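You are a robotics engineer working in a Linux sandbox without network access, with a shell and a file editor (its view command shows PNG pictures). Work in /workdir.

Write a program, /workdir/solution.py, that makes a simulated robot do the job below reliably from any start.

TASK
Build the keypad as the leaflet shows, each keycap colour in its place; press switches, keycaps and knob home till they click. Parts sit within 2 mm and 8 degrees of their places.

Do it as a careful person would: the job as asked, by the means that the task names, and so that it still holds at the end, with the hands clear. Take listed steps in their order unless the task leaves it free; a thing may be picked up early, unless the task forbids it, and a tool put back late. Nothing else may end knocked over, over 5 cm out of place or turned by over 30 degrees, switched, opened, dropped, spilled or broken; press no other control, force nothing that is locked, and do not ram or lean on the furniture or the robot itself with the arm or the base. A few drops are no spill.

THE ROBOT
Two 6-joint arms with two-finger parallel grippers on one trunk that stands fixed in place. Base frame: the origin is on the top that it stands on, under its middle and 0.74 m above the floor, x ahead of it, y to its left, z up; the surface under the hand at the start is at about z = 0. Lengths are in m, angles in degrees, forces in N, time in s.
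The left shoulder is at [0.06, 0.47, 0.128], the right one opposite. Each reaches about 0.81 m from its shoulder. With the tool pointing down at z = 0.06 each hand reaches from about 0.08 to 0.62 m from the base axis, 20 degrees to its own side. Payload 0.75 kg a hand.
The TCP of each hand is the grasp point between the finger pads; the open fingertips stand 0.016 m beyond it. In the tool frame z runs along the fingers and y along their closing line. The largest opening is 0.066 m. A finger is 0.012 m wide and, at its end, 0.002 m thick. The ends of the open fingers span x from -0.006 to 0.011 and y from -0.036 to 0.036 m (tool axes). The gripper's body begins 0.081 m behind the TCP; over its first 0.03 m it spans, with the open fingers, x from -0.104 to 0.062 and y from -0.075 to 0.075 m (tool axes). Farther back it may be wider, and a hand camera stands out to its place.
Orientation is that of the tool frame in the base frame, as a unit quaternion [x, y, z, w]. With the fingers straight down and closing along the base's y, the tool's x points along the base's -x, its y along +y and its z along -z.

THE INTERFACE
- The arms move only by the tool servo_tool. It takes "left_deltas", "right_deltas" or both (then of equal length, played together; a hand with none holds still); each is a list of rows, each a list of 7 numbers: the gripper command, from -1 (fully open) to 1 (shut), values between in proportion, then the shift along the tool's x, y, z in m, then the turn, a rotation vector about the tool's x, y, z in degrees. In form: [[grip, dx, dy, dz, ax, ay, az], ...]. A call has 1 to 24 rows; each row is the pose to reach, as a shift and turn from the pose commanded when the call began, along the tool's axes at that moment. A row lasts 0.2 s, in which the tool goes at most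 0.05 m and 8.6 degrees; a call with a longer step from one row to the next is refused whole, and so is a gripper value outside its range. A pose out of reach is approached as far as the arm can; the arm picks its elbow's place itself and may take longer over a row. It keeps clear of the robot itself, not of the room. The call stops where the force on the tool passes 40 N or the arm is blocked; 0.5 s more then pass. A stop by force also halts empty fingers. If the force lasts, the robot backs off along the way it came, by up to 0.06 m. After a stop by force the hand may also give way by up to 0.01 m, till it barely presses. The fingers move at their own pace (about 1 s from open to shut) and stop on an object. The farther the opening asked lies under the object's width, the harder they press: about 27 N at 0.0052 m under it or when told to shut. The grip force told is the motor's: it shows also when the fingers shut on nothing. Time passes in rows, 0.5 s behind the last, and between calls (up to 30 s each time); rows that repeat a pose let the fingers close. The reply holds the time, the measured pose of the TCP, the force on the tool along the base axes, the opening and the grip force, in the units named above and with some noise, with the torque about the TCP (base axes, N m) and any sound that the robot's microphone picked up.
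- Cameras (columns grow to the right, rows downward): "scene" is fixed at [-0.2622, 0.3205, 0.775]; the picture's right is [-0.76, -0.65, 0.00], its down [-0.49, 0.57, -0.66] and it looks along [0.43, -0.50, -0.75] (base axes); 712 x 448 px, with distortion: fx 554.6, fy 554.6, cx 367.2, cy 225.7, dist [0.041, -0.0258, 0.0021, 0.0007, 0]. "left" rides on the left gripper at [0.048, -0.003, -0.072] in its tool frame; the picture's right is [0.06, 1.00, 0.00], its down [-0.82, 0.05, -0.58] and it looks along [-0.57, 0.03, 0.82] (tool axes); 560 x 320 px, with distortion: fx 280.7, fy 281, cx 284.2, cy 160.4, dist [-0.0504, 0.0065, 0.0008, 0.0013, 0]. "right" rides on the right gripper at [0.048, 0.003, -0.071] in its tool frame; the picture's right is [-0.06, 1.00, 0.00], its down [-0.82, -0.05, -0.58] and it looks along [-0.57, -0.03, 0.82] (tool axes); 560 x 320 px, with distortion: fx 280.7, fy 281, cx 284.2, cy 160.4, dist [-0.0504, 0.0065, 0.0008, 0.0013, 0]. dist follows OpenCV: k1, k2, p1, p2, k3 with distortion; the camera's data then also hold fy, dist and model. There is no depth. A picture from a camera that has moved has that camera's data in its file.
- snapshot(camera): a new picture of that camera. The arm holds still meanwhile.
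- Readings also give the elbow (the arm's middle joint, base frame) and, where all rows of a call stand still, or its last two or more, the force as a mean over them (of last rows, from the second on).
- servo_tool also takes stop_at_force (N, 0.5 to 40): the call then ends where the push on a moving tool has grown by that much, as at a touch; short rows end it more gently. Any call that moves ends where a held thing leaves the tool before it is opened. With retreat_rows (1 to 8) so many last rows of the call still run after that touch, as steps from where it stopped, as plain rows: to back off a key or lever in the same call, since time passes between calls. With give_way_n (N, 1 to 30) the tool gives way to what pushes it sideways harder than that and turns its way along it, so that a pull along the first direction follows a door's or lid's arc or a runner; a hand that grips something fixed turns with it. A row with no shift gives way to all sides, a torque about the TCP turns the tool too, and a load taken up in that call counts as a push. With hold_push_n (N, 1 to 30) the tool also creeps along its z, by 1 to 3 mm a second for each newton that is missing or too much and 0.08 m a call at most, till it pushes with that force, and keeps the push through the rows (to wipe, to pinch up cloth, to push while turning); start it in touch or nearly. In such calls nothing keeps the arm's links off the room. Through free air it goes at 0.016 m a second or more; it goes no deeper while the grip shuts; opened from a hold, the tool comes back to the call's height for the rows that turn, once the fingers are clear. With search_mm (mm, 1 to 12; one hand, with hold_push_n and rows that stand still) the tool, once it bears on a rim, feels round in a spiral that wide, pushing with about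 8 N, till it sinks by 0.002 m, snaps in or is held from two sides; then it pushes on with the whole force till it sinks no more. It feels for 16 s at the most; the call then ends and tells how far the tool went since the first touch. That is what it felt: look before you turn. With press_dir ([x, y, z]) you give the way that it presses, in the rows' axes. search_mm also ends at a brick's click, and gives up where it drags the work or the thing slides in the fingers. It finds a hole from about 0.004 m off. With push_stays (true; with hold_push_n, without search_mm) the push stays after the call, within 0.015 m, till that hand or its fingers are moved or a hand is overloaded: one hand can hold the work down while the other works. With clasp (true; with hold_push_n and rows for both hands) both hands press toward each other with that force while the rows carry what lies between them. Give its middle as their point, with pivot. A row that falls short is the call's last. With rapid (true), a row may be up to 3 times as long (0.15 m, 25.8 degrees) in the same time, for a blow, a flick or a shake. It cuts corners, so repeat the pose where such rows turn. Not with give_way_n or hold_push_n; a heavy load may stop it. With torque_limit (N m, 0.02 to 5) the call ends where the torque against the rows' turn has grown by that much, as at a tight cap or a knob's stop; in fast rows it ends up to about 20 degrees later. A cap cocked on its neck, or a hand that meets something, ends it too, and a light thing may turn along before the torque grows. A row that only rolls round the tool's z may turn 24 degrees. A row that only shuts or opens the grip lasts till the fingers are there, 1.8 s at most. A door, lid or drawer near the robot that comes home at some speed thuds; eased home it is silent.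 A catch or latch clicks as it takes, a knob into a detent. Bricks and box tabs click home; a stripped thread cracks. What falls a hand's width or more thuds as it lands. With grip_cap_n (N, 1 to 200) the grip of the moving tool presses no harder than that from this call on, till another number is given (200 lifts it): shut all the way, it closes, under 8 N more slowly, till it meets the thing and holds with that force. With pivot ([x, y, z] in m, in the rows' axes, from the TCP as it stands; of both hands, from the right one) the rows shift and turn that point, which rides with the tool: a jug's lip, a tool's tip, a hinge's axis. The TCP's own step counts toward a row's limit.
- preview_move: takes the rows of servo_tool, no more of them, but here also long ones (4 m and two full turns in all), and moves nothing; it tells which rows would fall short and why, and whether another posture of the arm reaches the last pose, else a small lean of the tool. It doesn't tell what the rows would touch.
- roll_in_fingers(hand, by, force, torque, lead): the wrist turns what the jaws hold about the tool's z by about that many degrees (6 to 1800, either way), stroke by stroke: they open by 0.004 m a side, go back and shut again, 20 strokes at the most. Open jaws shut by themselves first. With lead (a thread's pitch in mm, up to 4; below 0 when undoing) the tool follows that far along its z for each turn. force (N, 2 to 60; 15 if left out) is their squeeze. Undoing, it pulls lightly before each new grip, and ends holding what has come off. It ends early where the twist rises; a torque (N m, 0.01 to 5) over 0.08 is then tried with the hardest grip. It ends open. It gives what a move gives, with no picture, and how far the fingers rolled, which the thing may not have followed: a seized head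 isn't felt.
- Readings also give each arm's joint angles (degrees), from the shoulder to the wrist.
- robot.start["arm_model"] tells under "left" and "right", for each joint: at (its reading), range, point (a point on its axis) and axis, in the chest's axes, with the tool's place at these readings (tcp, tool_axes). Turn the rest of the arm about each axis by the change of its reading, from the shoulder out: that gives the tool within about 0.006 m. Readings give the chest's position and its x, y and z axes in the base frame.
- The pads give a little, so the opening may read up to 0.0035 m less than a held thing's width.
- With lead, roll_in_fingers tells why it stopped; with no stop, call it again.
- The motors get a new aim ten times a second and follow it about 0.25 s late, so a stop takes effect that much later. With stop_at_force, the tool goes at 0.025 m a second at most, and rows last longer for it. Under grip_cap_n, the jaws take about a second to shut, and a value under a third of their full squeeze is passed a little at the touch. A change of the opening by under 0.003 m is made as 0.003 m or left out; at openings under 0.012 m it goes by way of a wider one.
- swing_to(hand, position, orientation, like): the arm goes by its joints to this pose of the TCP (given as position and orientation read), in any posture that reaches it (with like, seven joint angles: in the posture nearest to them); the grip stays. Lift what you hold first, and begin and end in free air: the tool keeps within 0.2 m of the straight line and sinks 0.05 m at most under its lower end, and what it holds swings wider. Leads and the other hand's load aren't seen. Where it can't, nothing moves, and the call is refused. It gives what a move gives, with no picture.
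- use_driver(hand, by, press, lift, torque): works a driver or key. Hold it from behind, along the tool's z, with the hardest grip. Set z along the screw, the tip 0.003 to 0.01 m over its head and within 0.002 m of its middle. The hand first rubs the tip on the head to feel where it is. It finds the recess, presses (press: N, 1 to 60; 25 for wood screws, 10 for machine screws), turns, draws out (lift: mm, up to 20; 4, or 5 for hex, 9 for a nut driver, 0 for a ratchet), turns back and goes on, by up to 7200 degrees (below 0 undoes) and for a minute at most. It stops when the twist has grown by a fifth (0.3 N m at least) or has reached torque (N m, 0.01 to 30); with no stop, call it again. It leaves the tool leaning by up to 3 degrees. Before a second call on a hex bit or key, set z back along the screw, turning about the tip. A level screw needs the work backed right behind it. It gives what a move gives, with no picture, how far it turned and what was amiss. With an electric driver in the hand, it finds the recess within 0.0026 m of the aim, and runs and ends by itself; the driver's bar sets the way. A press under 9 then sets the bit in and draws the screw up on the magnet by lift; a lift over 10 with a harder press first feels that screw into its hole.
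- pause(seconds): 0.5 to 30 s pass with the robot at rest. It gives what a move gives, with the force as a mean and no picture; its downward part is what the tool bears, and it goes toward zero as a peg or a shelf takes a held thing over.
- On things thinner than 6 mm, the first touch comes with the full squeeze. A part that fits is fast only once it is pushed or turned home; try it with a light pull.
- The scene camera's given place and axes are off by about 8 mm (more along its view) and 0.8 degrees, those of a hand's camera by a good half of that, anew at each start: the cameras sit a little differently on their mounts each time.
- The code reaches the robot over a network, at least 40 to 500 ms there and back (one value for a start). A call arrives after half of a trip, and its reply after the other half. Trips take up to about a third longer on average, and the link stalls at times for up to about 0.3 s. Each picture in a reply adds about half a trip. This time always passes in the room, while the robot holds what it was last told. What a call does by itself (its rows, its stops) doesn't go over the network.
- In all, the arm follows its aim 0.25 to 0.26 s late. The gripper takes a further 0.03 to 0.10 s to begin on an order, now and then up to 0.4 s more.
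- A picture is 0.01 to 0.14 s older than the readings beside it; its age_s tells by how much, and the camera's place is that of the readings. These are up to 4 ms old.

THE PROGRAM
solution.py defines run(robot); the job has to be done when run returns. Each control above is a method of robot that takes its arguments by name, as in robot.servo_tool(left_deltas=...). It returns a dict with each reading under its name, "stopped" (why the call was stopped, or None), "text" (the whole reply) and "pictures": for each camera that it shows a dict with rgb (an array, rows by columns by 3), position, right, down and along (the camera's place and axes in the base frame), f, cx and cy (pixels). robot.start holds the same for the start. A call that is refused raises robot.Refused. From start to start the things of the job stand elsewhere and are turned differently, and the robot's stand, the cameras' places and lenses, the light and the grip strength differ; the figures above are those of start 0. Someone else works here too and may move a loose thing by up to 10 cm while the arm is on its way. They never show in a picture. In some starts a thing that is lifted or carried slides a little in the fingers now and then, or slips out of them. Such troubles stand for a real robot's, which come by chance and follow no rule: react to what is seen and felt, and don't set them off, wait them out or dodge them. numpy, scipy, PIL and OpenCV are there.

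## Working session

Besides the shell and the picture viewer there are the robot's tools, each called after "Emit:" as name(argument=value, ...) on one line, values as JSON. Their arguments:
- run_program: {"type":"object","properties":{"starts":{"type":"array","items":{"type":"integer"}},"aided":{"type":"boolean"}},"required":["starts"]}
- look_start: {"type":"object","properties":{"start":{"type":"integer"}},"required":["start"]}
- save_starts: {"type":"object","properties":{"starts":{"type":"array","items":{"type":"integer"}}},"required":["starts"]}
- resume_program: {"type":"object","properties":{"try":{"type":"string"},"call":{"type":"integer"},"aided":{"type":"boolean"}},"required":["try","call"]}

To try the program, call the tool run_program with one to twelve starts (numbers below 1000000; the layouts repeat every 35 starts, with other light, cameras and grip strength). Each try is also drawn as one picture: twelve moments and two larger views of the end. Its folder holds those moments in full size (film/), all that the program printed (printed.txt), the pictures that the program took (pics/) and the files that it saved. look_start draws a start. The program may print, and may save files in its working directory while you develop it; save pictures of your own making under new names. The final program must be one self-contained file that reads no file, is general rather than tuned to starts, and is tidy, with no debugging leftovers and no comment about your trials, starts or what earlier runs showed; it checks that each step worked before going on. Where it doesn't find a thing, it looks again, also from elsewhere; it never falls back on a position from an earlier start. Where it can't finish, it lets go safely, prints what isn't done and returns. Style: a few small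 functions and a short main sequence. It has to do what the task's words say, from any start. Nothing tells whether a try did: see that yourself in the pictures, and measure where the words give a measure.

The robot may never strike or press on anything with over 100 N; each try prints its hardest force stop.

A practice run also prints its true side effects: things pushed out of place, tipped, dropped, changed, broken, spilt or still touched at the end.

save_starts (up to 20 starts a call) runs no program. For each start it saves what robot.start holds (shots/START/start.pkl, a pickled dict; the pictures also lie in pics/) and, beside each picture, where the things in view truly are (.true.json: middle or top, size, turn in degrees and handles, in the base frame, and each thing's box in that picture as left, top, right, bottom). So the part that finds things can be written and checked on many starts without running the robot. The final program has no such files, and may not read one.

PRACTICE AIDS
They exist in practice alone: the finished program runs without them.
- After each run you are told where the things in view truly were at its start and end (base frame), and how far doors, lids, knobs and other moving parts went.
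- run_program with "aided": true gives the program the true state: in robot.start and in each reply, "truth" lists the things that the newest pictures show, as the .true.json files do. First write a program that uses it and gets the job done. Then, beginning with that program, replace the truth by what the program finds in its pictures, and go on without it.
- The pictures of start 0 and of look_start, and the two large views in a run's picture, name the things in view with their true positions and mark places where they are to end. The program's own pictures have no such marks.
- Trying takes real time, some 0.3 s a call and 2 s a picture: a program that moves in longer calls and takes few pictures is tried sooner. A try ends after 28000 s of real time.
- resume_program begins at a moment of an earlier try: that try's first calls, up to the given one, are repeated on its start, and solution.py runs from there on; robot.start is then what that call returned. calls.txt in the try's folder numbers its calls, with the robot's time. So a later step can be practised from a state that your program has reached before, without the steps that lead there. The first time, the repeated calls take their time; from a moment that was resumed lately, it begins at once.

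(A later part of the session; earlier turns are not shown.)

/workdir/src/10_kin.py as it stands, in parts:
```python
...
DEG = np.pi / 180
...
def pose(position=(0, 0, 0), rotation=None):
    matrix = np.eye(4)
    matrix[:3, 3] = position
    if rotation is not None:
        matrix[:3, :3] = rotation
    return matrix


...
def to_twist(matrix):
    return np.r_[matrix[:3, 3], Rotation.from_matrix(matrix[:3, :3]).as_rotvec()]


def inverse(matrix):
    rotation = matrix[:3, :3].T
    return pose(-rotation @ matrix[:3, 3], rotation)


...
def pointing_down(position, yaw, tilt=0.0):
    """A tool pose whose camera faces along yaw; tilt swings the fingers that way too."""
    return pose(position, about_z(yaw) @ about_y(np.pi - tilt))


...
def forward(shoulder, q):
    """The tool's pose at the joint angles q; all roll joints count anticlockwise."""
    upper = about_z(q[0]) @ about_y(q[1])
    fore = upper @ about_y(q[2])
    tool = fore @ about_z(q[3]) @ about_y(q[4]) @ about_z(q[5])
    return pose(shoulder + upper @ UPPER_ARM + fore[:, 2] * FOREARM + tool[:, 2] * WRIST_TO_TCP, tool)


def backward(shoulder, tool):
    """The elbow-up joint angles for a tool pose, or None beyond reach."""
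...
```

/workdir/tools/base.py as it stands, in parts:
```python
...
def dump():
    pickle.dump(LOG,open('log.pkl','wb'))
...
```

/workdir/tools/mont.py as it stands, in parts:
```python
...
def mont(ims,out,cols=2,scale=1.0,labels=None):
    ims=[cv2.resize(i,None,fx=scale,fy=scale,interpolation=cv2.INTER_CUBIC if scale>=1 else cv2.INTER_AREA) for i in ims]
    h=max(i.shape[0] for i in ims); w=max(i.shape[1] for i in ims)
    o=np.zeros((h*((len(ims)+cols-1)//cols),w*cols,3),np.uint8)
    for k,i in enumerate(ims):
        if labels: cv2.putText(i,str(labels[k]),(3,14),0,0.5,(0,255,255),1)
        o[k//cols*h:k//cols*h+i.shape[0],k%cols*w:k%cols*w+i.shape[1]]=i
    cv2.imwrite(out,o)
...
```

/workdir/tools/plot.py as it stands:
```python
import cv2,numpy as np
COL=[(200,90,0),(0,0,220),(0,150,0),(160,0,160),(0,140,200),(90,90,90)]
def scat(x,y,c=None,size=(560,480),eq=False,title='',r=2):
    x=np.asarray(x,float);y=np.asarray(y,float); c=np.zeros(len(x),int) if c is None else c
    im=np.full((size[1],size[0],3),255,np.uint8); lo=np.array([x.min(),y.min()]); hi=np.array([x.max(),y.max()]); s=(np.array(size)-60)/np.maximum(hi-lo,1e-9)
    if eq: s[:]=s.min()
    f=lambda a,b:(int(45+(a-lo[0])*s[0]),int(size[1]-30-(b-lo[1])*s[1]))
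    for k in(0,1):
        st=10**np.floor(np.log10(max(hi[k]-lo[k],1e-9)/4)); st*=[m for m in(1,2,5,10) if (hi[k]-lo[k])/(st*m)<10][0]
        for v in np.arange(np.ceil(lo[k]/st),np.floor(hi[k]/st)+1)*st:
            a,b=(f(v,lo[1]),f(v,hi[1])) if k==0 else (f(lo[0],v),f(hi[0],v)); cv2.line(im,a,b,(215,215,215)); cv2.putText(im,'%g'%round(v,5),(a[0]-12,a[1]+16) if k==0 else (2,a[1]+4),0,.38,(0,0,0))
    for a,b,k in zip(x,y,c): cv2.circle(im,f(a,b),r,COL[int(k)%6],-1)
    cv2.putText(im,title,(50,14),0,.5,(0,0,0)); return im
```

```bash
cd /workdir; df -h . | tail -1; du -sh runs/*; ls runs/008_start0 runs/008_start0/pics; head -20 runs/008_start0/calls.txt | cut -c1-200; cat tools/cal2.py | head -30; python - <<'E'
import pickle
L=pickle.load(open('runs/006_start2/log.pkl','rb'))
for n,k,r in L[-12:]: print(n,r.get('stopped'),r['text'][-420:] if n!='snapshot' else r['text'][:200]); print('--')
E
```

```text
/dev/vda        252G  1.8G   80G   3% /
1.0M	runs/002_start1
19M	runs/004_start1
44M	runs/005_start1
44M	runs/006_start2
6.2M	runs/007_start2
5.2M	runs/008_start0
runs/008_start0:
calls.txt
film
film.png
pics
printed.txt
solution.py

runs/008_start0/pics:
000_left.json
000_left.png
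000_right.json
000_right.png
000_scene.json
000_scene.png
1 2.2 s swing_to
2 3.4 s swing_to
3 5.2 s swing_to
4 5.5 s preview_move
5 5.9 s preview_move
6 6.2 s preview_move
7 6.6 s preview_move
8 6.9 s preview_move
9 7.3 s preview_move
10 7.7 s preview_move
11 8.0 s preview_move
12 8.3 s preview_move
13 8.7 s preview_move
14 9.0 s preview_move
15 9.4 s preview_move
16 9.8 s preview_move
17 10.2 s preview_move
18 10.5 s preview_move
19 10.8 s preview_move
20 13.3 s swing_to
import sys; sys.path.insert(0,'tools')
from v0 import *; from kin import *
from scipy.optimize import least_squares
np.set_printoptions(suppress=True,linewidth=200,precision=2)
out,mask=pickle.load(open('out/cal1.pkl','rb'))
case=rect(0,0,132,78,16)+sum([rect(x,y,14,14,16) for x in(-46,-21,4) for y in (-20,20)],[])+rect(42,20,31,14,16)
P,D,G=samples(case,.003)
res={g:[] for g in set(G)}
for p,r,tt,M,q,n in out[:15]:
    u,nn,d,s,ok=measure(p,M,P,D,3,mask)
    o=np.cross(D,[0,0,1]); k=((proj(p,tr(M,P+o*1e-3))-u)*nn).sum(1)
    for g in res:
        m=(G==g)&(s>15)
        if m.sum()>=3: res[g].append(np.median(d[m]/k[m]))
for g in range(0,len(res),4): print([f'{np.median(res[g+i]):.2f}+-{np.std(res[g+i]):.2f}' for i in range(4)])
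st=pickle.load(open('shots/1/start.pkl','rb')); K=Kin(st,'right')
obs=[o for o in out if o[5]>120 and o[4]>.75]
Wc=T(rz(-175),[.261,-.234,0])
for p,r,tt,M,q,n in obs:
    C=Wc@np.linalg.inv(M); N=camT(p); tool=T(Rot.from_quat(r['right_orientation']).as_matrix(),r['right_position'])
    print(r['right_joint angles'],(C[:3,3]-N[:3,3])*1e3,Rot.from_matrix(C[:3,:3]@N[:3,:3].T).as_rotvec(degrees=True),(np.linalg.inv(tool)@N)[:3,3]*1e3)
servo_tool None ]
right_torque: [0.24, -0.11, -0.07]
right_gripper_width: 0.0659
right_finger_force: 0.0
right_joint angles: [55.7, 0.4, 0.0, 119.2, 15.7, 82.3, 34.5]
right_elbow: [0.095, -0.4192, 0.4278]
right joints allow a turn about the tool's z of: [140.0, -210.0]
chest position: [-0.0, 0.0001, 0.128]
chest axes: [[1.0, 0.0, 0.0], [0.0, 1.0, 0.0], [0.0, 0.0, 1.0]]
hardest press of base, trunk or arm so far: 88 N
stops so far: 2
--
servo_tool None 28]
right_torque: [-0.26, 0.21, 0.08]
right_gripper_width: 0.0659
right_finger_force: 0.1
right_joint angles: [56.5, 6.4, 0.0, 126.1, 17.3, 68.0, 31.2]
right_elbow: [0.1111, -0.3929, 0.42]
right joints allow a turn about the tool's z of: [140.0, -200.0]
chest position: [-0.0, 0.0001, 0.128]
chest axes: [[1.0, 0.0, 0.0], [0.0, 1.0, 0.0], [0.0, 0.0, 1.0]]
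hardest press of base, trunk or arm so far: 88 N
stops so far: 2
--
snapshot None taken
--
servo_tool None .9]
right_torque: [0.2, -0.16, -0.07]
right_gripper_width: 0.0659
right_finger_force: 0.0
right_joint angles: [56.8, 0.1, 0.0, 121.4, 16.4, 80.4, 35.1]
right_elbow: [0.0929, -0.42, 0.4281]
right joints allow a turn about the tool's z of: [140.0, -210.0]
chest position: [-0.0, 0.0001, 0.128]
chest axes: [[1.0, 0.0, 0.0], [0.0, 1.0, 0.0], [0.0, 0.0, 1.0]]
hardest press of base, trunk or arm so far: 88 N
stops so far: 2
--
swing_to stopped (right hand): the arm was blocked (upper arm on something outside); the commanded pose is now the measured one  -21.8, 0.0, 141.9, -3.0, 44.7, 16.9]
right_elbow: [0.0389, -0.5221, 0.4288]
the right upper arm leant on something, up to 60 N
chest position: [-0.0, 0.0001, 0.128]
chest axes: [[1.0, 0.0, 0.0], [0.0, 1.0, -0.0001], [0.0, 0.0001, 1.0]]
hardest press of base, trunk or arm so far: 88 N
stops so far: 3
stopped (right hand): the arm was blocked (upper arm on something outside); the commanded pose is now the measured one
--
servo_tool None idth: 0.0659
right_finger_force: 0.0
right_joint angles: [69.2, -15.7, 0.0, 149.0, -4.5, 30.7, 20.1]
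right_elbow: [0.052, -0.4921, 0.4331]
right joints allow a turn about the tool's z of: [150.0, -190.0]
the right upper arm leant on something, up to 9 N
chest position: [-0.0, 0.0001, 0.128]
chest axes: [[1.0, 0.0, 0.0], [0.0, 1.0, 0.0], [0.0, 0.0, 1.0]]
hardest press of base, trunk or arm so far: 88 N
stops so far: 3
--
snapshot None taken
--
servo_tool None idth: 0.0659
right_finger_force: 0.1
right_joint angles: [68.7, -21.8, 0.0, 140.9, -3.0, 46.7, 17.5]
right_elbow: [0.0399, -0.5221, 0.429]
right joints allow a turn about the tool's z of: [150.0, -190.0]
the right upper arm leant on something, up to 9 N
chest position: [-0.0, 0.0001, 0.128]
chest axes: [[1.0, 0.0, 0.0], [0.0, 1.0, 0.0], [0.0, 0.0, 1.0]]
hardest press of base, trunk or arm so far: 88 N
stops so far: 3
--
swing_to None -4.4, -8.0, -2.9]
right_torque: [0.22, -0.17, 0.03]
right_gripper_width: 0.0659
right_finger_force: 0.0
right_joint angles: [66.9, -5.9, 0.0, 123.5, 0.9, 72.8, 5.5]
right_elbow: [0.0711, -0.4439, 0.433]
the right upper arm leant on something, up to 16 N
chest position: [-0.0, 0.0001, 0.128]
chest axes: [[1.0, 0.0, 0.0], [0.0, 1.0, 0.0], [0.0, 0.0, 1.0]]
hardest press of base, trunk or arm so far: 88 N
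stops so far: 3
--
servo_tool None  5.33]
right_torque: [-0.34, 0.06, 0.0]
right_gripper_width: 0.0659
right_finger_force: 0.2
right_joint angles: [66.8, 1.4, 0.0, 128.5, 1.2, 60.3, 5.3]
right_elbow: [0.086, -0.4089, 0.426]
right joints allow a turn about the tool's z of: [170.0, -180.0]
chest position: [-0.0, 0.0001, 0.128]
chest axes: [[1.0, 0.0, 0.0], [0.0, 1.0, 0.0], [0.0, 0.0, 1.0]]
hardest press of base, trunk or arm so far: 88 N
stops so far: 3
--
snapshot None taken
--
servo_tool None .5]
right_torque: [0.27, -0.07, 0.0]
right_gripper_width: 0.0659
right_finger_force: 0.1
right_joint angles: [66.7, -4.3, 0.0, 122.4, 1.2, 74.1, 5.2]
right_elbow: [0.0739, -0.4361, 0.4321]
right joints allow a turn about the tool's z of: [170.0, -180.0]
chest position: [-0.0, 0.0001, 0.128]
chest axes: [[1.0, 0.0, 0.0], [0.0, 1.0, 0.0], [0.0, 0.0, 1.0]]
hardest press of base, trunk or arm so far: 88 N
stops so far: 3
--
```

```bash
cd /workdir; cat src/10_kin.py > solution.py; cat >> solution.py <<'E'
import pickle
def run(robot):
    S=np.array([.06,-.47,.128]); rng=np.random.default_rng(1); out=[]
    robot.swing_to(hand='left',position=[.36,.47,.25],orientation=[0,1,0,0])
    for p,yaw in(((.28,-.25,.09),.8),((.27,.0,.09),-.4),((.28,-.42,.09),1.)):
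        t=pointing_down(p,yaw); c=backward(S,t); c0=c.copy(); log=[]
        r=robot.swing_to(hand='right',position=t[:3,3].tolist(),orientation=Rotation.from_matrix(t[:3,:3]).as_quat().tolist())
        log.append((np.array([c]),r))
        for i in range(70):
            if i%4==3:
                log.append((None,robot.pause(seconds=float(rng.choice([1,3]))))); continue
            d=rng.choice([-1,1],6)*rng.choice([0,.2,.5,1,2,3],6)*np.array([.5,1,1,1,1,1])*DEG
            d=np.where(np.abs(c+d-c0)>3.5*DEG,-d,d); n=int(rng.choice([1,3,6])); h=int(rng.choice([0,0,2]))
            Q=np.vstack([np.linspace(c,c+d,n+1)[1:]]+[c+d]*h); rows=[]
            for q in Q:
                w=to_twist(inverse(forward(S,c))@forward(S,q)); rows.append([-1.,*w[:3].tolist(),*np.degrees(w[3:]).tolist()])
            if n==1 and np.linalg.norm(rows[0][1:4])>.045: continue
            try: r=robot.servo_tool(right_deltas=rows)
            except robot.Refused: continue
            c=c+d; log.append((Q,r))
        out.append(log)
    pickle.dump(out,open('fric.pkl','wb'))
E
```

```text
(no output)
```

Emit:
run_program(starts=[3,11], aided=true)

```text
start 3: the program ran to its end; ended at 379 s after 214 calls; force stops 0; side effects: none; picture: runs/009_start3/film.png
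truly, at the start (base frame, m): keypad case middle [0.288, -0.032, 0.016], turned -32.0 degrees; key switch middle [0.413, 0.144, 0.008], turned -107.0 degrees; red keycap middle [0.358, -0.349, 0.005], turned 13.0 degrees; key switch middle [0.079, -0.114, 0.008], turned 42.0 degrees; yellow keycap middle [0.291, -0.199, 0.005], turned 129.0 degrees; key switch middle [0.248, -0.282, 0.008], turned 41.0 degrees; green keycap middle [0.154, -0.197, 0.005], turned 1.0 degrees; key switch middle [0.397, -0.258, 0.008], turned 127.0 degrees; blue keycap middle [0.153, -0.298, 0.005], turned -11.0 degrees; key switch middle [0.256, 0.172, 0.008], turned 22.0 degrees; white keycap middle [0.296, -0.245, 0.005], turned 47.0 degrees; key switch middle [0.356, -0.209, 0.008], turned 135.0 degrees; purple keycap middle [0.161, -0.351, 0.005], turned 140.0 degrees; volume knob middle [0.069, -0.324, 0.008], turned -100.0 degrees; gold cover plate middle [0.373, 0.51, 0.014], turned -88.0 degrees; cover rest middle [0.373, 0.51, 0.006], turned -90.0 degrees
truly, at the end (base frame, m): keypad case middle [0.288, -0.032, 0.016], turned -32.0 degrees; key switch middle [0.413, 0.144, 0.008], turned -107.0 degrees; red keycap middle [0.358, -0.349, 0.005], turned 13.0 degrees; key switch middle [0.079, -0.114, 0.008], turned 42.0 degrees; yellow keycap middle [0.291, -0.199, 0.005], turned 129.0 degrees; key switch middle [0.248, -0.282, 0.008], turned 41.0 degrees; green keycap middle [0.154, -0.197, 0.005], turned 1.0 degrees; key switch middle [0.397, -0.258, 0.008], turned 127.0 degrees; blue keycap middle [0.153, -0.298, 0.005], turned -11.0 degrees; key switch middle [0.256, 0.172, 0.008], turned 22.0 degrees; white keycap middle [0.296, -0.245, 0.005], turned 47.0 degrees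; key switch middle [0.356, -0.209, 0.008], turned 135.0 degrees; purple keycap middle [0.161, -0.351, 0.005], turned 140.0 degrees; volume knob middle [0.069, -0.324, 0.008], turned -100.0 degrees; gold cover plate middle [0.373, 0.51, 0.014], turned -88.0 degrees; cover rest middle [0.373, 0.51, 0.006], turned -90.0 degrees

start 11: the program ran to its end; ended at 381 s after 214 calls; force stops 0; side effects: none; picture: runs/009_start11/film.png
truly, at the start (base frame, m): keypad case middle [0.337, -0.03, 0.016], turned -98.0 degrees; key switch middle [0.161, -0.176, 0.008], turned -149.0 degrees; red keycap middle [0.234, -0.158, 0.005], turned 59.0 degrees; key switch middle [0.247, 0.139, 0.008], turned 72.0 degrees; yellow keycap middle [0.386, -0.203, 0.005], turned 138.0 degrees; key switch middle [0.215, 0.072, 0.008], turned 88.0 degrees; green keycap middle [0.18, -0.375, 0.005], turned -17.0 degrees; key switch middle [0.385, 0.123, 0.008], turned -78.0 degrees; blue keycap middle [0.174, -0.083, 0.005], turned 141.0 degrees; key switch middle [0.175, 0.07, 0.008], turned -137.0 degrees; white keycap middle [0.188, -0.219, 0.005], turned 62.0 degrees; key switch middle [0.249, 0.055, 0.008], turned -10.0 degrees; purple keycap middle [0.238, -0.338, 0.005], turned 160.0 degrees; volume knob middle [0.333, -0.281, 0.008], turned 2.0 degrees; brass thumb nut middle [0.395, 0.27, 0.007], turned -90.0 degrees; black sleeve middle [0.338, 0.28, 0.01], turned 90.0 degrees
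truly, at the end (base frame, m): keypad case middle [0.337, -0.03, 0.016], turned -98.0 degrees; key switch middle [0.161, -0.176, 0.008], turned -149.0 degrees; red keycap middle [0.234, -0.158, 0.005], turned 59.0 degrees; key switch middle [0.247, 0.139, 0.008], turned 72.0 degrees; yellow keycap middle [0.386, -0.203, 0.005], turned 138.0 degrees; key switch middle [0.215, 0.072, 0.008], turned 88.0 degrees; green keycap middle [0.18, -0.375, 0.005], turned -17.0 degrees; key switch middle [0.385, 0.123, 0.008], turned -78.0 degrees; blue keycap middle [0.174, -0.083, 0.005], turned 141.0 degrees; key switch middle [0.175, 0.07, 0.008], turned -137.0 degrees; white keycap middle [0.188, -0.219, 0.005], turned 62.0 degrees; key switch middle [0.249, 0.055, 0.008], turned -10.0 degrees; purple keycap middle [0.238, -0.338, 0.005], turned 160.0 degrees; volume knob middle [0.407, -0.297, 0.008], turned 6.0 degrees; clock leaflet middle [0.567, 0.51, 0.133], turned -90.0 degrees; black sleeve middle [0.338, 0.335, 0.01], turned 90.0 degrees
```

```bash
cd /workdir; ls runs
```

```text
002_start1
004_start1
005_start1
006_start2
007_start2
008_start0
009_start11
009_start3
```

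```bash
cd /workdir; ls -l --time-style=full-iso runs/009_start*/fric.pkl; cat > tools/fric.py <<'E'
import pickle,numpy as np,sys
exec(open('src/10_kin.py').read())
sys.path.insert(0,'tools')
from plot import scat; from mont import mont
from scipy.optimize import least_squares
np.set_printoptions(suppress=True,linewidth=200,precision=2)
S=np.array([.06,-.47,.128])
def q_of(r): return backward(S,pose(r['right_position'],Rotation.from_quat(r['right_orientation']).as_matrix()))/DEG
ims=[]
for run in('009_start3','009_start11'):
  for log in pickle.load(open(f'runs/{run}/fric.pkl','rb')):
    c=log[0][0][-1]/DEG; rec=[]; pq=q_of(log[0][1]); pt=log[0][1]['time_s']
    for Q,r in log[1:]:
        q=q_of(r); d=np.zeros(6) if Q is None else Q[-1]/DEG-c; c=c+d
        rec.append((Q is None,0 if Q is None else len(Q),r['time_s']-pt,d,pq-(c-d),q-c,q-pq)); pq=q; pt=r['time_s']
    if len(ims)<12:
      for j in(0,1,2,4):
        ims.append(scat([x[4][j]-x[3][j] for x in rec],[x[5][j] for x in rec],[int(x[0])*(1+(x[2]>2.5)) for x in rec],title=f'{run} j{j+1}: e before vs after',size=(420,330)))
print([(x[1],round(x[2],1)) for x in rec[:12]])
mont(ims,'out/m.png',4)
E
python tools/fric.py
```

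```text
-rw-r--r-- 1 agent agent 940786 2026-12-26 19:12:42.440808346 +0000 runs/009_start11/fric.pkl
-rw-r--r-- 1 agent agent 941778 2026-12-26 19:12:32.880807889 +0000 runs/009_start3/fric.pkl
[(1, 0.9), (8, 2.3), (8, 2.3), (0, 3.7), (3, 1.3), (3, 1.3), (3, 1.3), (0, 1.7), (1, 0.9), (3, 1.3), (6, 2.0), (0, 1.7)]
```

View /workdir/out/m.png

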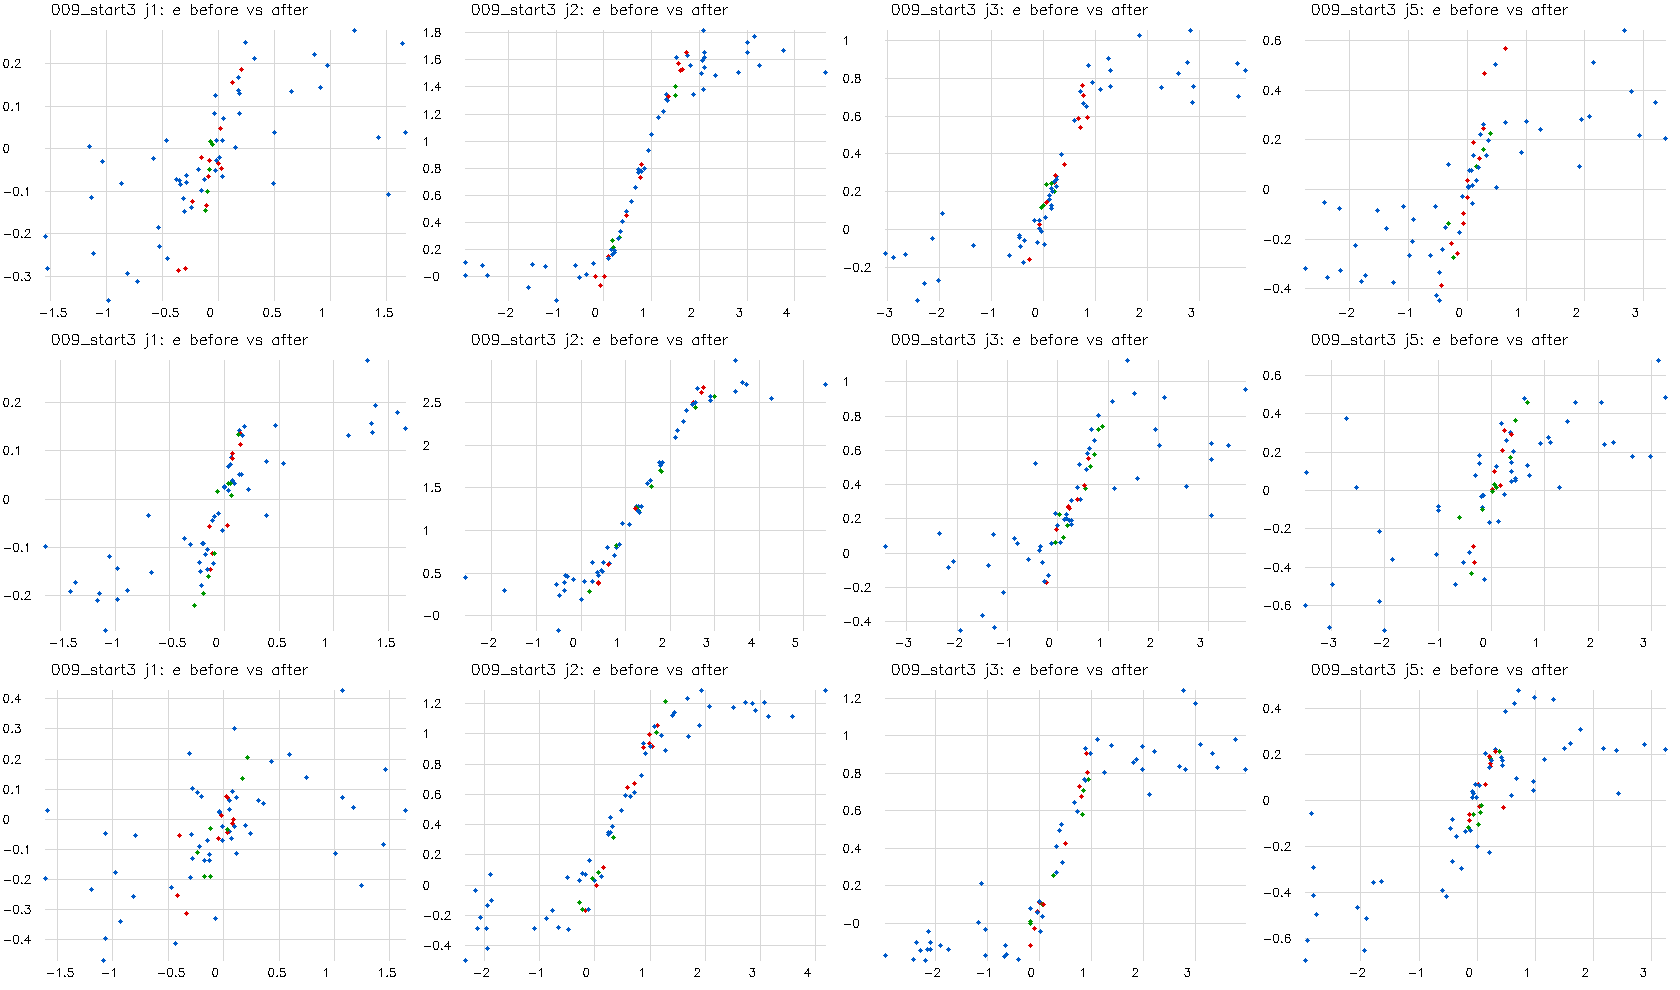

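```bash
cd /workdir; cat > tools/fric2.py <<'E'
import pickle,numpy as np,sys
exec(open('src/10_kin.py').read())
np.set_printoptions(suppress=True,linewidth=220,precision=2)
S=np.array([.06,-.47,.128])
def q_of(r): return backward(S,pose(r['right_position'],Rotation.from_quat(r['right_orientation']).as_matrix()))/DEG
log=pickle.load(open('runs/009_start3/fric.pkl','rb'))[0]
c=log[0][0][-1]/DEG; pr=log[0][1]
for Q,r in log[1:50]:
    d=np.zeros(6) if Q is None else Q[-1]/DEG-c; c=c+d; J=np.array(r['right_joint angles'])[[0,1,3,4,5,6]]
    n=0 if Q is None else len(Q)
    print(n,'%.1f'%(r['time_s']-pr['time_s']),'d',d,'e',q_of(r)-c,'eJ',J-c,'dp',(np.array(r['right_position'])-pr['right_position'])*1e3); pr=r
E
python tools/fric2.py
```

```text
3 1.3 d [-1.   3.   0.2  0.2 -3.  -0.5] e [ 0.14  0.11 -0.04 -0.13  0.2   0.16] eJ [ 0.1   0.16 -0.1  -0.1   0.24  0.04] dp [  6.7   1.8 -18.5]
5 1.7 d [-1.5 -2.   3.   1.   2.  -0.2] e [ 0.25  1.61 -0.13 -0.16 -0.37  0.05] eJ [ 0.2   1.66 -0.2  -0.1  -0.26 -0.06] dp [-13.4 -18.9  -9.6]
3 1.3 d [-0.25 -0.5  -3.   -0.2   1.   -0.2 ] e [-0.08  1.65  0.75  0.09 -0.16 -0.43] eJ [-0.05  1.66  0.8   0.1  -0.26 -0.36] dp [ 9.   4.4 11.6]
0 1.7 d [0. 0. 0. 0. 0. 0.] e [-0.03  1.53  0.76  0.01 -0.26 -0.33] eJ [-0.05  1.56  0.7   0.1  -0.16 -0.36] dp [0.3 0.3 0.6]
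3 1.3 d [ 1.5  0.  -2.  -0.2  1.   3. ] e [-0.28  1.62  0.88  0.32 -0.38 -0.42] eJ [-0.25  1.56  0.9   0.2  -0.46 -0.36] dp [ 1.2 10.8  7.9]
5 1.7 d [ 0.  -0.5  1.  -0.5  2.  -0.5] e [-0.06  1.54 -0.07  0.11 -0.35 -0.08] eJ [-0.05  1.66 -0.1   0.1  -0.16 -0.06] dp [-4.3 -5.5  3.2]
6 1.9 d [ 0.25 -0.5   0.    0.5  -1.   -2.  ] e [-0.12  1.5   0.01 -0.13  0.27  0.  ] eJ [-0.1   1.56 -0.1  -0.1   0.34  0.04] dp [-0.4  2.2  2.5]
0 3.7 d [0. 0. 0. 0. 0. 0.] e [-0.15  1.34  0.13 -0.06  0.16 -0.06] eJ [-0.1   1.36  0.1  -0.1   0.24 -0.06] dp [-0.2 -0.1  0.3]
5 1.7 d [ 1. -1.  3.  2.  0. -0.] e [ 0.01  1.49 -0.14 -0.37  0.04  0.29] eJ [ 0.    1.56 -0.2  -0.4   0.14  0.24] dp [-18.9  -2.7  -7.4]
3 1.3 d [-0.5  2.   0.5  0.2  0.5  0. ] e [ 0.04 -0.01 -0.13  0.06 -0.34  0.07] eJ [ 0.   -0.04 -0.1   0.   -0.26 -0.06] dp [-2.5 -3.  -4.6]
3 1.3 d [ 0.5  0.2 -3.   0.  -3.  -1. ] e [ 0.02  0.1   0.67 -0.03  0.64  0.15] eJ [ 0.    0.06  0.7  -0.1   0.54  0.24] dp [12.8 15.6  7.5]
0 1.7 d [0. 0. 0. 0. 0. 0.] e [ 0.05  0.15  0.59 -0.08  0.57  0.2 ] eJ [ 0.1   0.06  0.6  -0.1   0.54  0.14] dp [0.5 0.5 0.1]
1 0.9 d [ 0.5 -3.  -2.  -3.   3.   3. ] e [-0.26  1.77  0.82  0.48 -0.05 -0.4 ] eJ [-0.2   1.76  0.8   0.4  -0.06 -0.36] dp [ 6.6 -2.5 15.5]
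8 2.3 d [-0.5  3.   0.   0.5 -2.   0.5] e [ 0.25  0.08  0.65 -0.26  0.28  0.08] eJ [ 0.2   0.06  0.7  -0.2   0.24  0.04] dp [ 4.8  3.8 -6.4]
6 1.9 d [ 0.1 -2.   2.  -3.   0.2 -3. ] e [ 0.    1.6  -0.09  0.24 -0.06  0.19] eJ [ 0.    1.66 -0.1   0.3   0.04  0.14] dp [  1.4 -10.7  -3.1]
0 1.7 d [0. 0. 0. 0. 0. 0.] e [-0.04  1.52  0.03  0.24 -0.1   0.16] eJ [ 0.    1.56 -0.1   0.3   0.04  0.14] dp [-0.2 -0.5 -0.1]
3 1.3 d [ 1.   0.2  0.   2.  -2.  -0.2] e [-0.03  1.31  0.07 -0.21  0.09  0.19] eJ [ 0.    1.36  0.   -0.2   0.24  0.04] dp [-3.1 11.6 -0.2]
3 1.3 d [ 0.5  0.   0.5 -1.   2.  -0.5] e [-0.19  1.35 -0.09  0.2  -0.23  0.02] eJ [-0.1   1.36  0.    0.2  -0.26  0.04] dp [-5.5 -5.7 -1.8]
6 1.9 d [0.1 1.  0.  2.  0.2 0.5] e [-0.08  0.34  0.05 -0.25 -0.24  0.03] eJ [-0.1   0.36  0.1  -0.2  -0.26 -0.06] dp [-5.3  3.  -0.6]
0 3.7 d [0. 0. 0. 0. 0. 0.] e [-0.05  0.29  0.24 -0.2  -0.28  0.03] eJ [-0.1   0.36  0.2  -0.2  -0.16 -0.06] dp [-0.9 -0.5 -0.6]
6 2.0 d [-0.1  0.2  0.  -3.  -0.2  3. ] e [ 0.07  0.13  0.28  0.21 -0.03 -0.35] eJ [ 0.    0.16  0.2   0.3   0.04 -0.46] dp [ 5.5 -5.7 -0.3]
3 1.3 d [ 0.25  0.5  -1.    1.   -0.5  -0.2 ] e [-0.05  0.02  0.84 -0.37  0.5   0.15] eJ [-0.05  0.06  0.9  -0.4   0.44  0.14] dp [ 0.1  3.  -0.1]
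1 0.9 d [0.25 1.   0.5  0.   0.   0.  ] e [-0.15 -0.17  0.4  -0.05  0.01 -0.09] eJ [-0.1  -0.14  0.3   0.    0.14 -0.16] dp [-0.8  1.8 -4.7]
0 1.7 d [0. 0. 0. 0. 0. 0.] e [-0.02  0.    0.34 -0.12  0.04 -0.04] eJ [ 0.    0.06  0.3  -0.1   0.14 -0.06] dp [-0.3  0.4 -0.7]
8 2.3 d [ 0. -3.  3.  2.  0. -2.] e [ 0.13  1.66 -0.13 -0.13  0.08  0.13] eJ [ 0.1   1.66 -0.1  -0.1   0.14  0.04] dp [-14.9  -5.9  -4. ]
3 1.3 d [ 0.25  1.   -1.    0.    0.    0.5 ] e [-0.07  0.66  0.87 -0.12  0.08 -0.32] eJ [-0.15  0.66  0.9  -0.1   0.14 -0.46] dp [-0.2  0.2  0. ]
6 1.9 d [-1.5 -0.2 -3.   2.  -2.   1. ] e [ 0.03  0.8   0.84 -0.1   0.29 -0.05] eJ [ 0.05  0.86  0.7  -0.1   0.44 -0.16] dp [18.  17.  14.1]
0 1.7 d [0. 0. 0. 0. 0. 0.] e [-0.05  0.83  0.59  0.02  0.47 -0.21] eJ [-0.05  0.86  0.6   0.    0.44 -0.16] dp [0.6 0.6 1. ]
3 1.3 d [ 1.5 -2.   0.  -3.   2.   2. ] e [-0.21  1.5   0.58  0.04 -0.09 -0.04] eJ [-0.25  1.56  0.5   0.1   0.04 -0.16] dp [-1.8 -4.3  7.1]
6 1.9 d [-0.25  3.    3.   -0.    1.   -2.  ] e [ 0.02  0.09 -0.37 -0.01 -0.07  0.33] eJ [ 0.1   0.16 -0.4  -0.1  -0.06  0.34] dp [-11.2 -12.5 -17.9]
8 2.3 d [-1.5  3.  -0.2  0.  -3.   2. ] e [-0.11  0.01  0.05  0.18  0.22 -0.65] eJ [ 0.    0.06  0.    0.1   0.24 -0.56] dp [  9.4  -1.7 -16.8]
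0 1.6 d [0. 0. 0. 0. 0. 0.] e [-0.13  0.    0.15  0.17  0.12 -0.67] eJ [-0.1   0.06  0.1   0.1   0.24 -0.56] dp [-0.1 -0.3 -0.4]
5 1.7 d [ 1.  -1.   0.   0.  -0.2 -0.5] e [-0.11  1.05  0.13 -0.01  0.14  0.33] eJ [ 0.    1.06  0.1  -0.1   0.14  0.34] dp [-3.   3.9 -0.2]
6 1.9 d [ 1.  -0.2  0.5  3.   0.5  0. ] e [-0.25  1.22 -0.05 -0.06 -0.15  0.12] eJ [-0.3   1.26 -0.1   0.   -0.06  0.04] dp [-11.7   7.3  -1. ]
3 1.3 d [-0.1  1.  -0.2 -2.   2.  -1. ] e [-0.1   0.18  0.22  0.35 -0.33 -0.1 ] eJ [-0.1   0.26  0.2   0.3  -0.26 -0.06] dp [-1.3 -8.1  0.3]
0 3.7 d [0. 0. 0. 0. 0. 0.] e [-0.1   0.27  0.2   0.34 -0.14 -0.09] eJ [-0.1   0.26  0.2   0.3  -0.16 -0.06] dp [-0.4 -0.5 -0.3]
1 0.9 d [ 0.25 -3.   -0.5  -2.    0.   -0.5 ] e [-0.07  1.56  0.73  0.3  -0.17  0.22] eJ [-0.05  1.56  0.7   0.2  -0.06  0.24] dp [ 4.8 -2.   8.7]
3 1.3 d [ 0.5 -0.2 -3.   0.2  2.   0. ] e [-0.02  1.63  0.88 -0.16 -0.08  0.22] eJ [-0.05  1.66  0.9  -0.1  -0.06  0.14] dp [ 5.4  9.  13.4]
6 1.9 d [ 0.  -3.   3.   0.5 -1.   1. ] e [-0.05  1.5  -0.05 -0.17  0.15 -0.01] eJ [-0.05  1.56  0.   -0.2   0.14  0.04] dp [-6.1 -4.7  7.1]
0 3.7 d [0. 0. 0. 0. 0. 0.] e [ 0.01  1.4   0.12 -0.17  0.09  0.05] eJ [ 0.05  1.46  0.1  -0.2   0.14  0.04] dp [-0.7 -0.3 -0.2]
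3 1.3 d [ 0.25  2.    0.5  -1.    1.    0.  ] e [-0.14  0.08 -0.17  0.14 -0.12  0.06] eJ [-0.1   0.06 -0.2   0.2   0.04  0.04] dp [-1.7 -4.4 -4.3]
1 0.9 d [-1.  -2.  -3.   0.2  0.5  0. ] e [ 0.22  1.38  1.05 -0.14 -0.27  0.08] eJ [ 0.2   1.36  1.1  -0.2  -0.16  0.14] dp [ 9.1  4.7 11.7]
3 1.3 d [-0.1 -0.5  3.   3.   0.2 -3. ] e [ 0.21  1.35  0.08 -0.08 -0.45  0.25] eJ [ 0.2   1.46  0.   -0.1  -0.36  0.14] dp [-14.6  -2.5  -6.5]
0 1.7 d [0. 0. 0. 0. 0. 0.] e [ 0.19  1.33  0.15 -0.03 -0.39  0.2 ] eJ [ 0.2   1.36  0.1   0.   -0.26  0.14] dp [-0.4 -0.4 -0.2]
3 1.3 d [ 0.   0.   0.  -1.  -0.5 -0. ] e [ 0.08  1.3   0.11  0.11  0.14 -0.03] eJ [0.1  1.36 0.1  0.1  0.24 0.04] dp [ 2.5 -2.1  0.3]
3 1.3 d [ 0.1  1.   0.   2.  -2.   1. ] e [ 0.02  0.28  0.18 -0.38  0.51 -0.16] eJ [ 0.    0.36  0.2  -0.4   0.54 -0.26] dp [ 0.   7.2 -0.3]
1 0.9 d [ 1.  -0.2  0.  -0.2 -0.5  0. ] e [-0.36  0.48  0.2   0.04  0.27 -0.16] eJ [-0.4   0.56  0.2   0.1   0.24 -0.16] dp [-1.3  4.4 -0.1]
0 1.6 d [0. 0. 0. 0. 0. 0.] e [-0.29  0.45  0.25  0.04  0.25 -0.09] eJ [-0.3   0.56  0.2   0.1   0.24 -0.16] dp [-0.4  0.1 -0.1]
5 1.7 d [-1.5  3.   0.  -0.2 -1.   0. ] e [ 0.28  0.08  0.27 -0.06  0.24  0.19] eJ [ 0.2   0.06  0.2  -0.1   0.34  0.14] dp [  5.4  -2.8 -13.9]
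```

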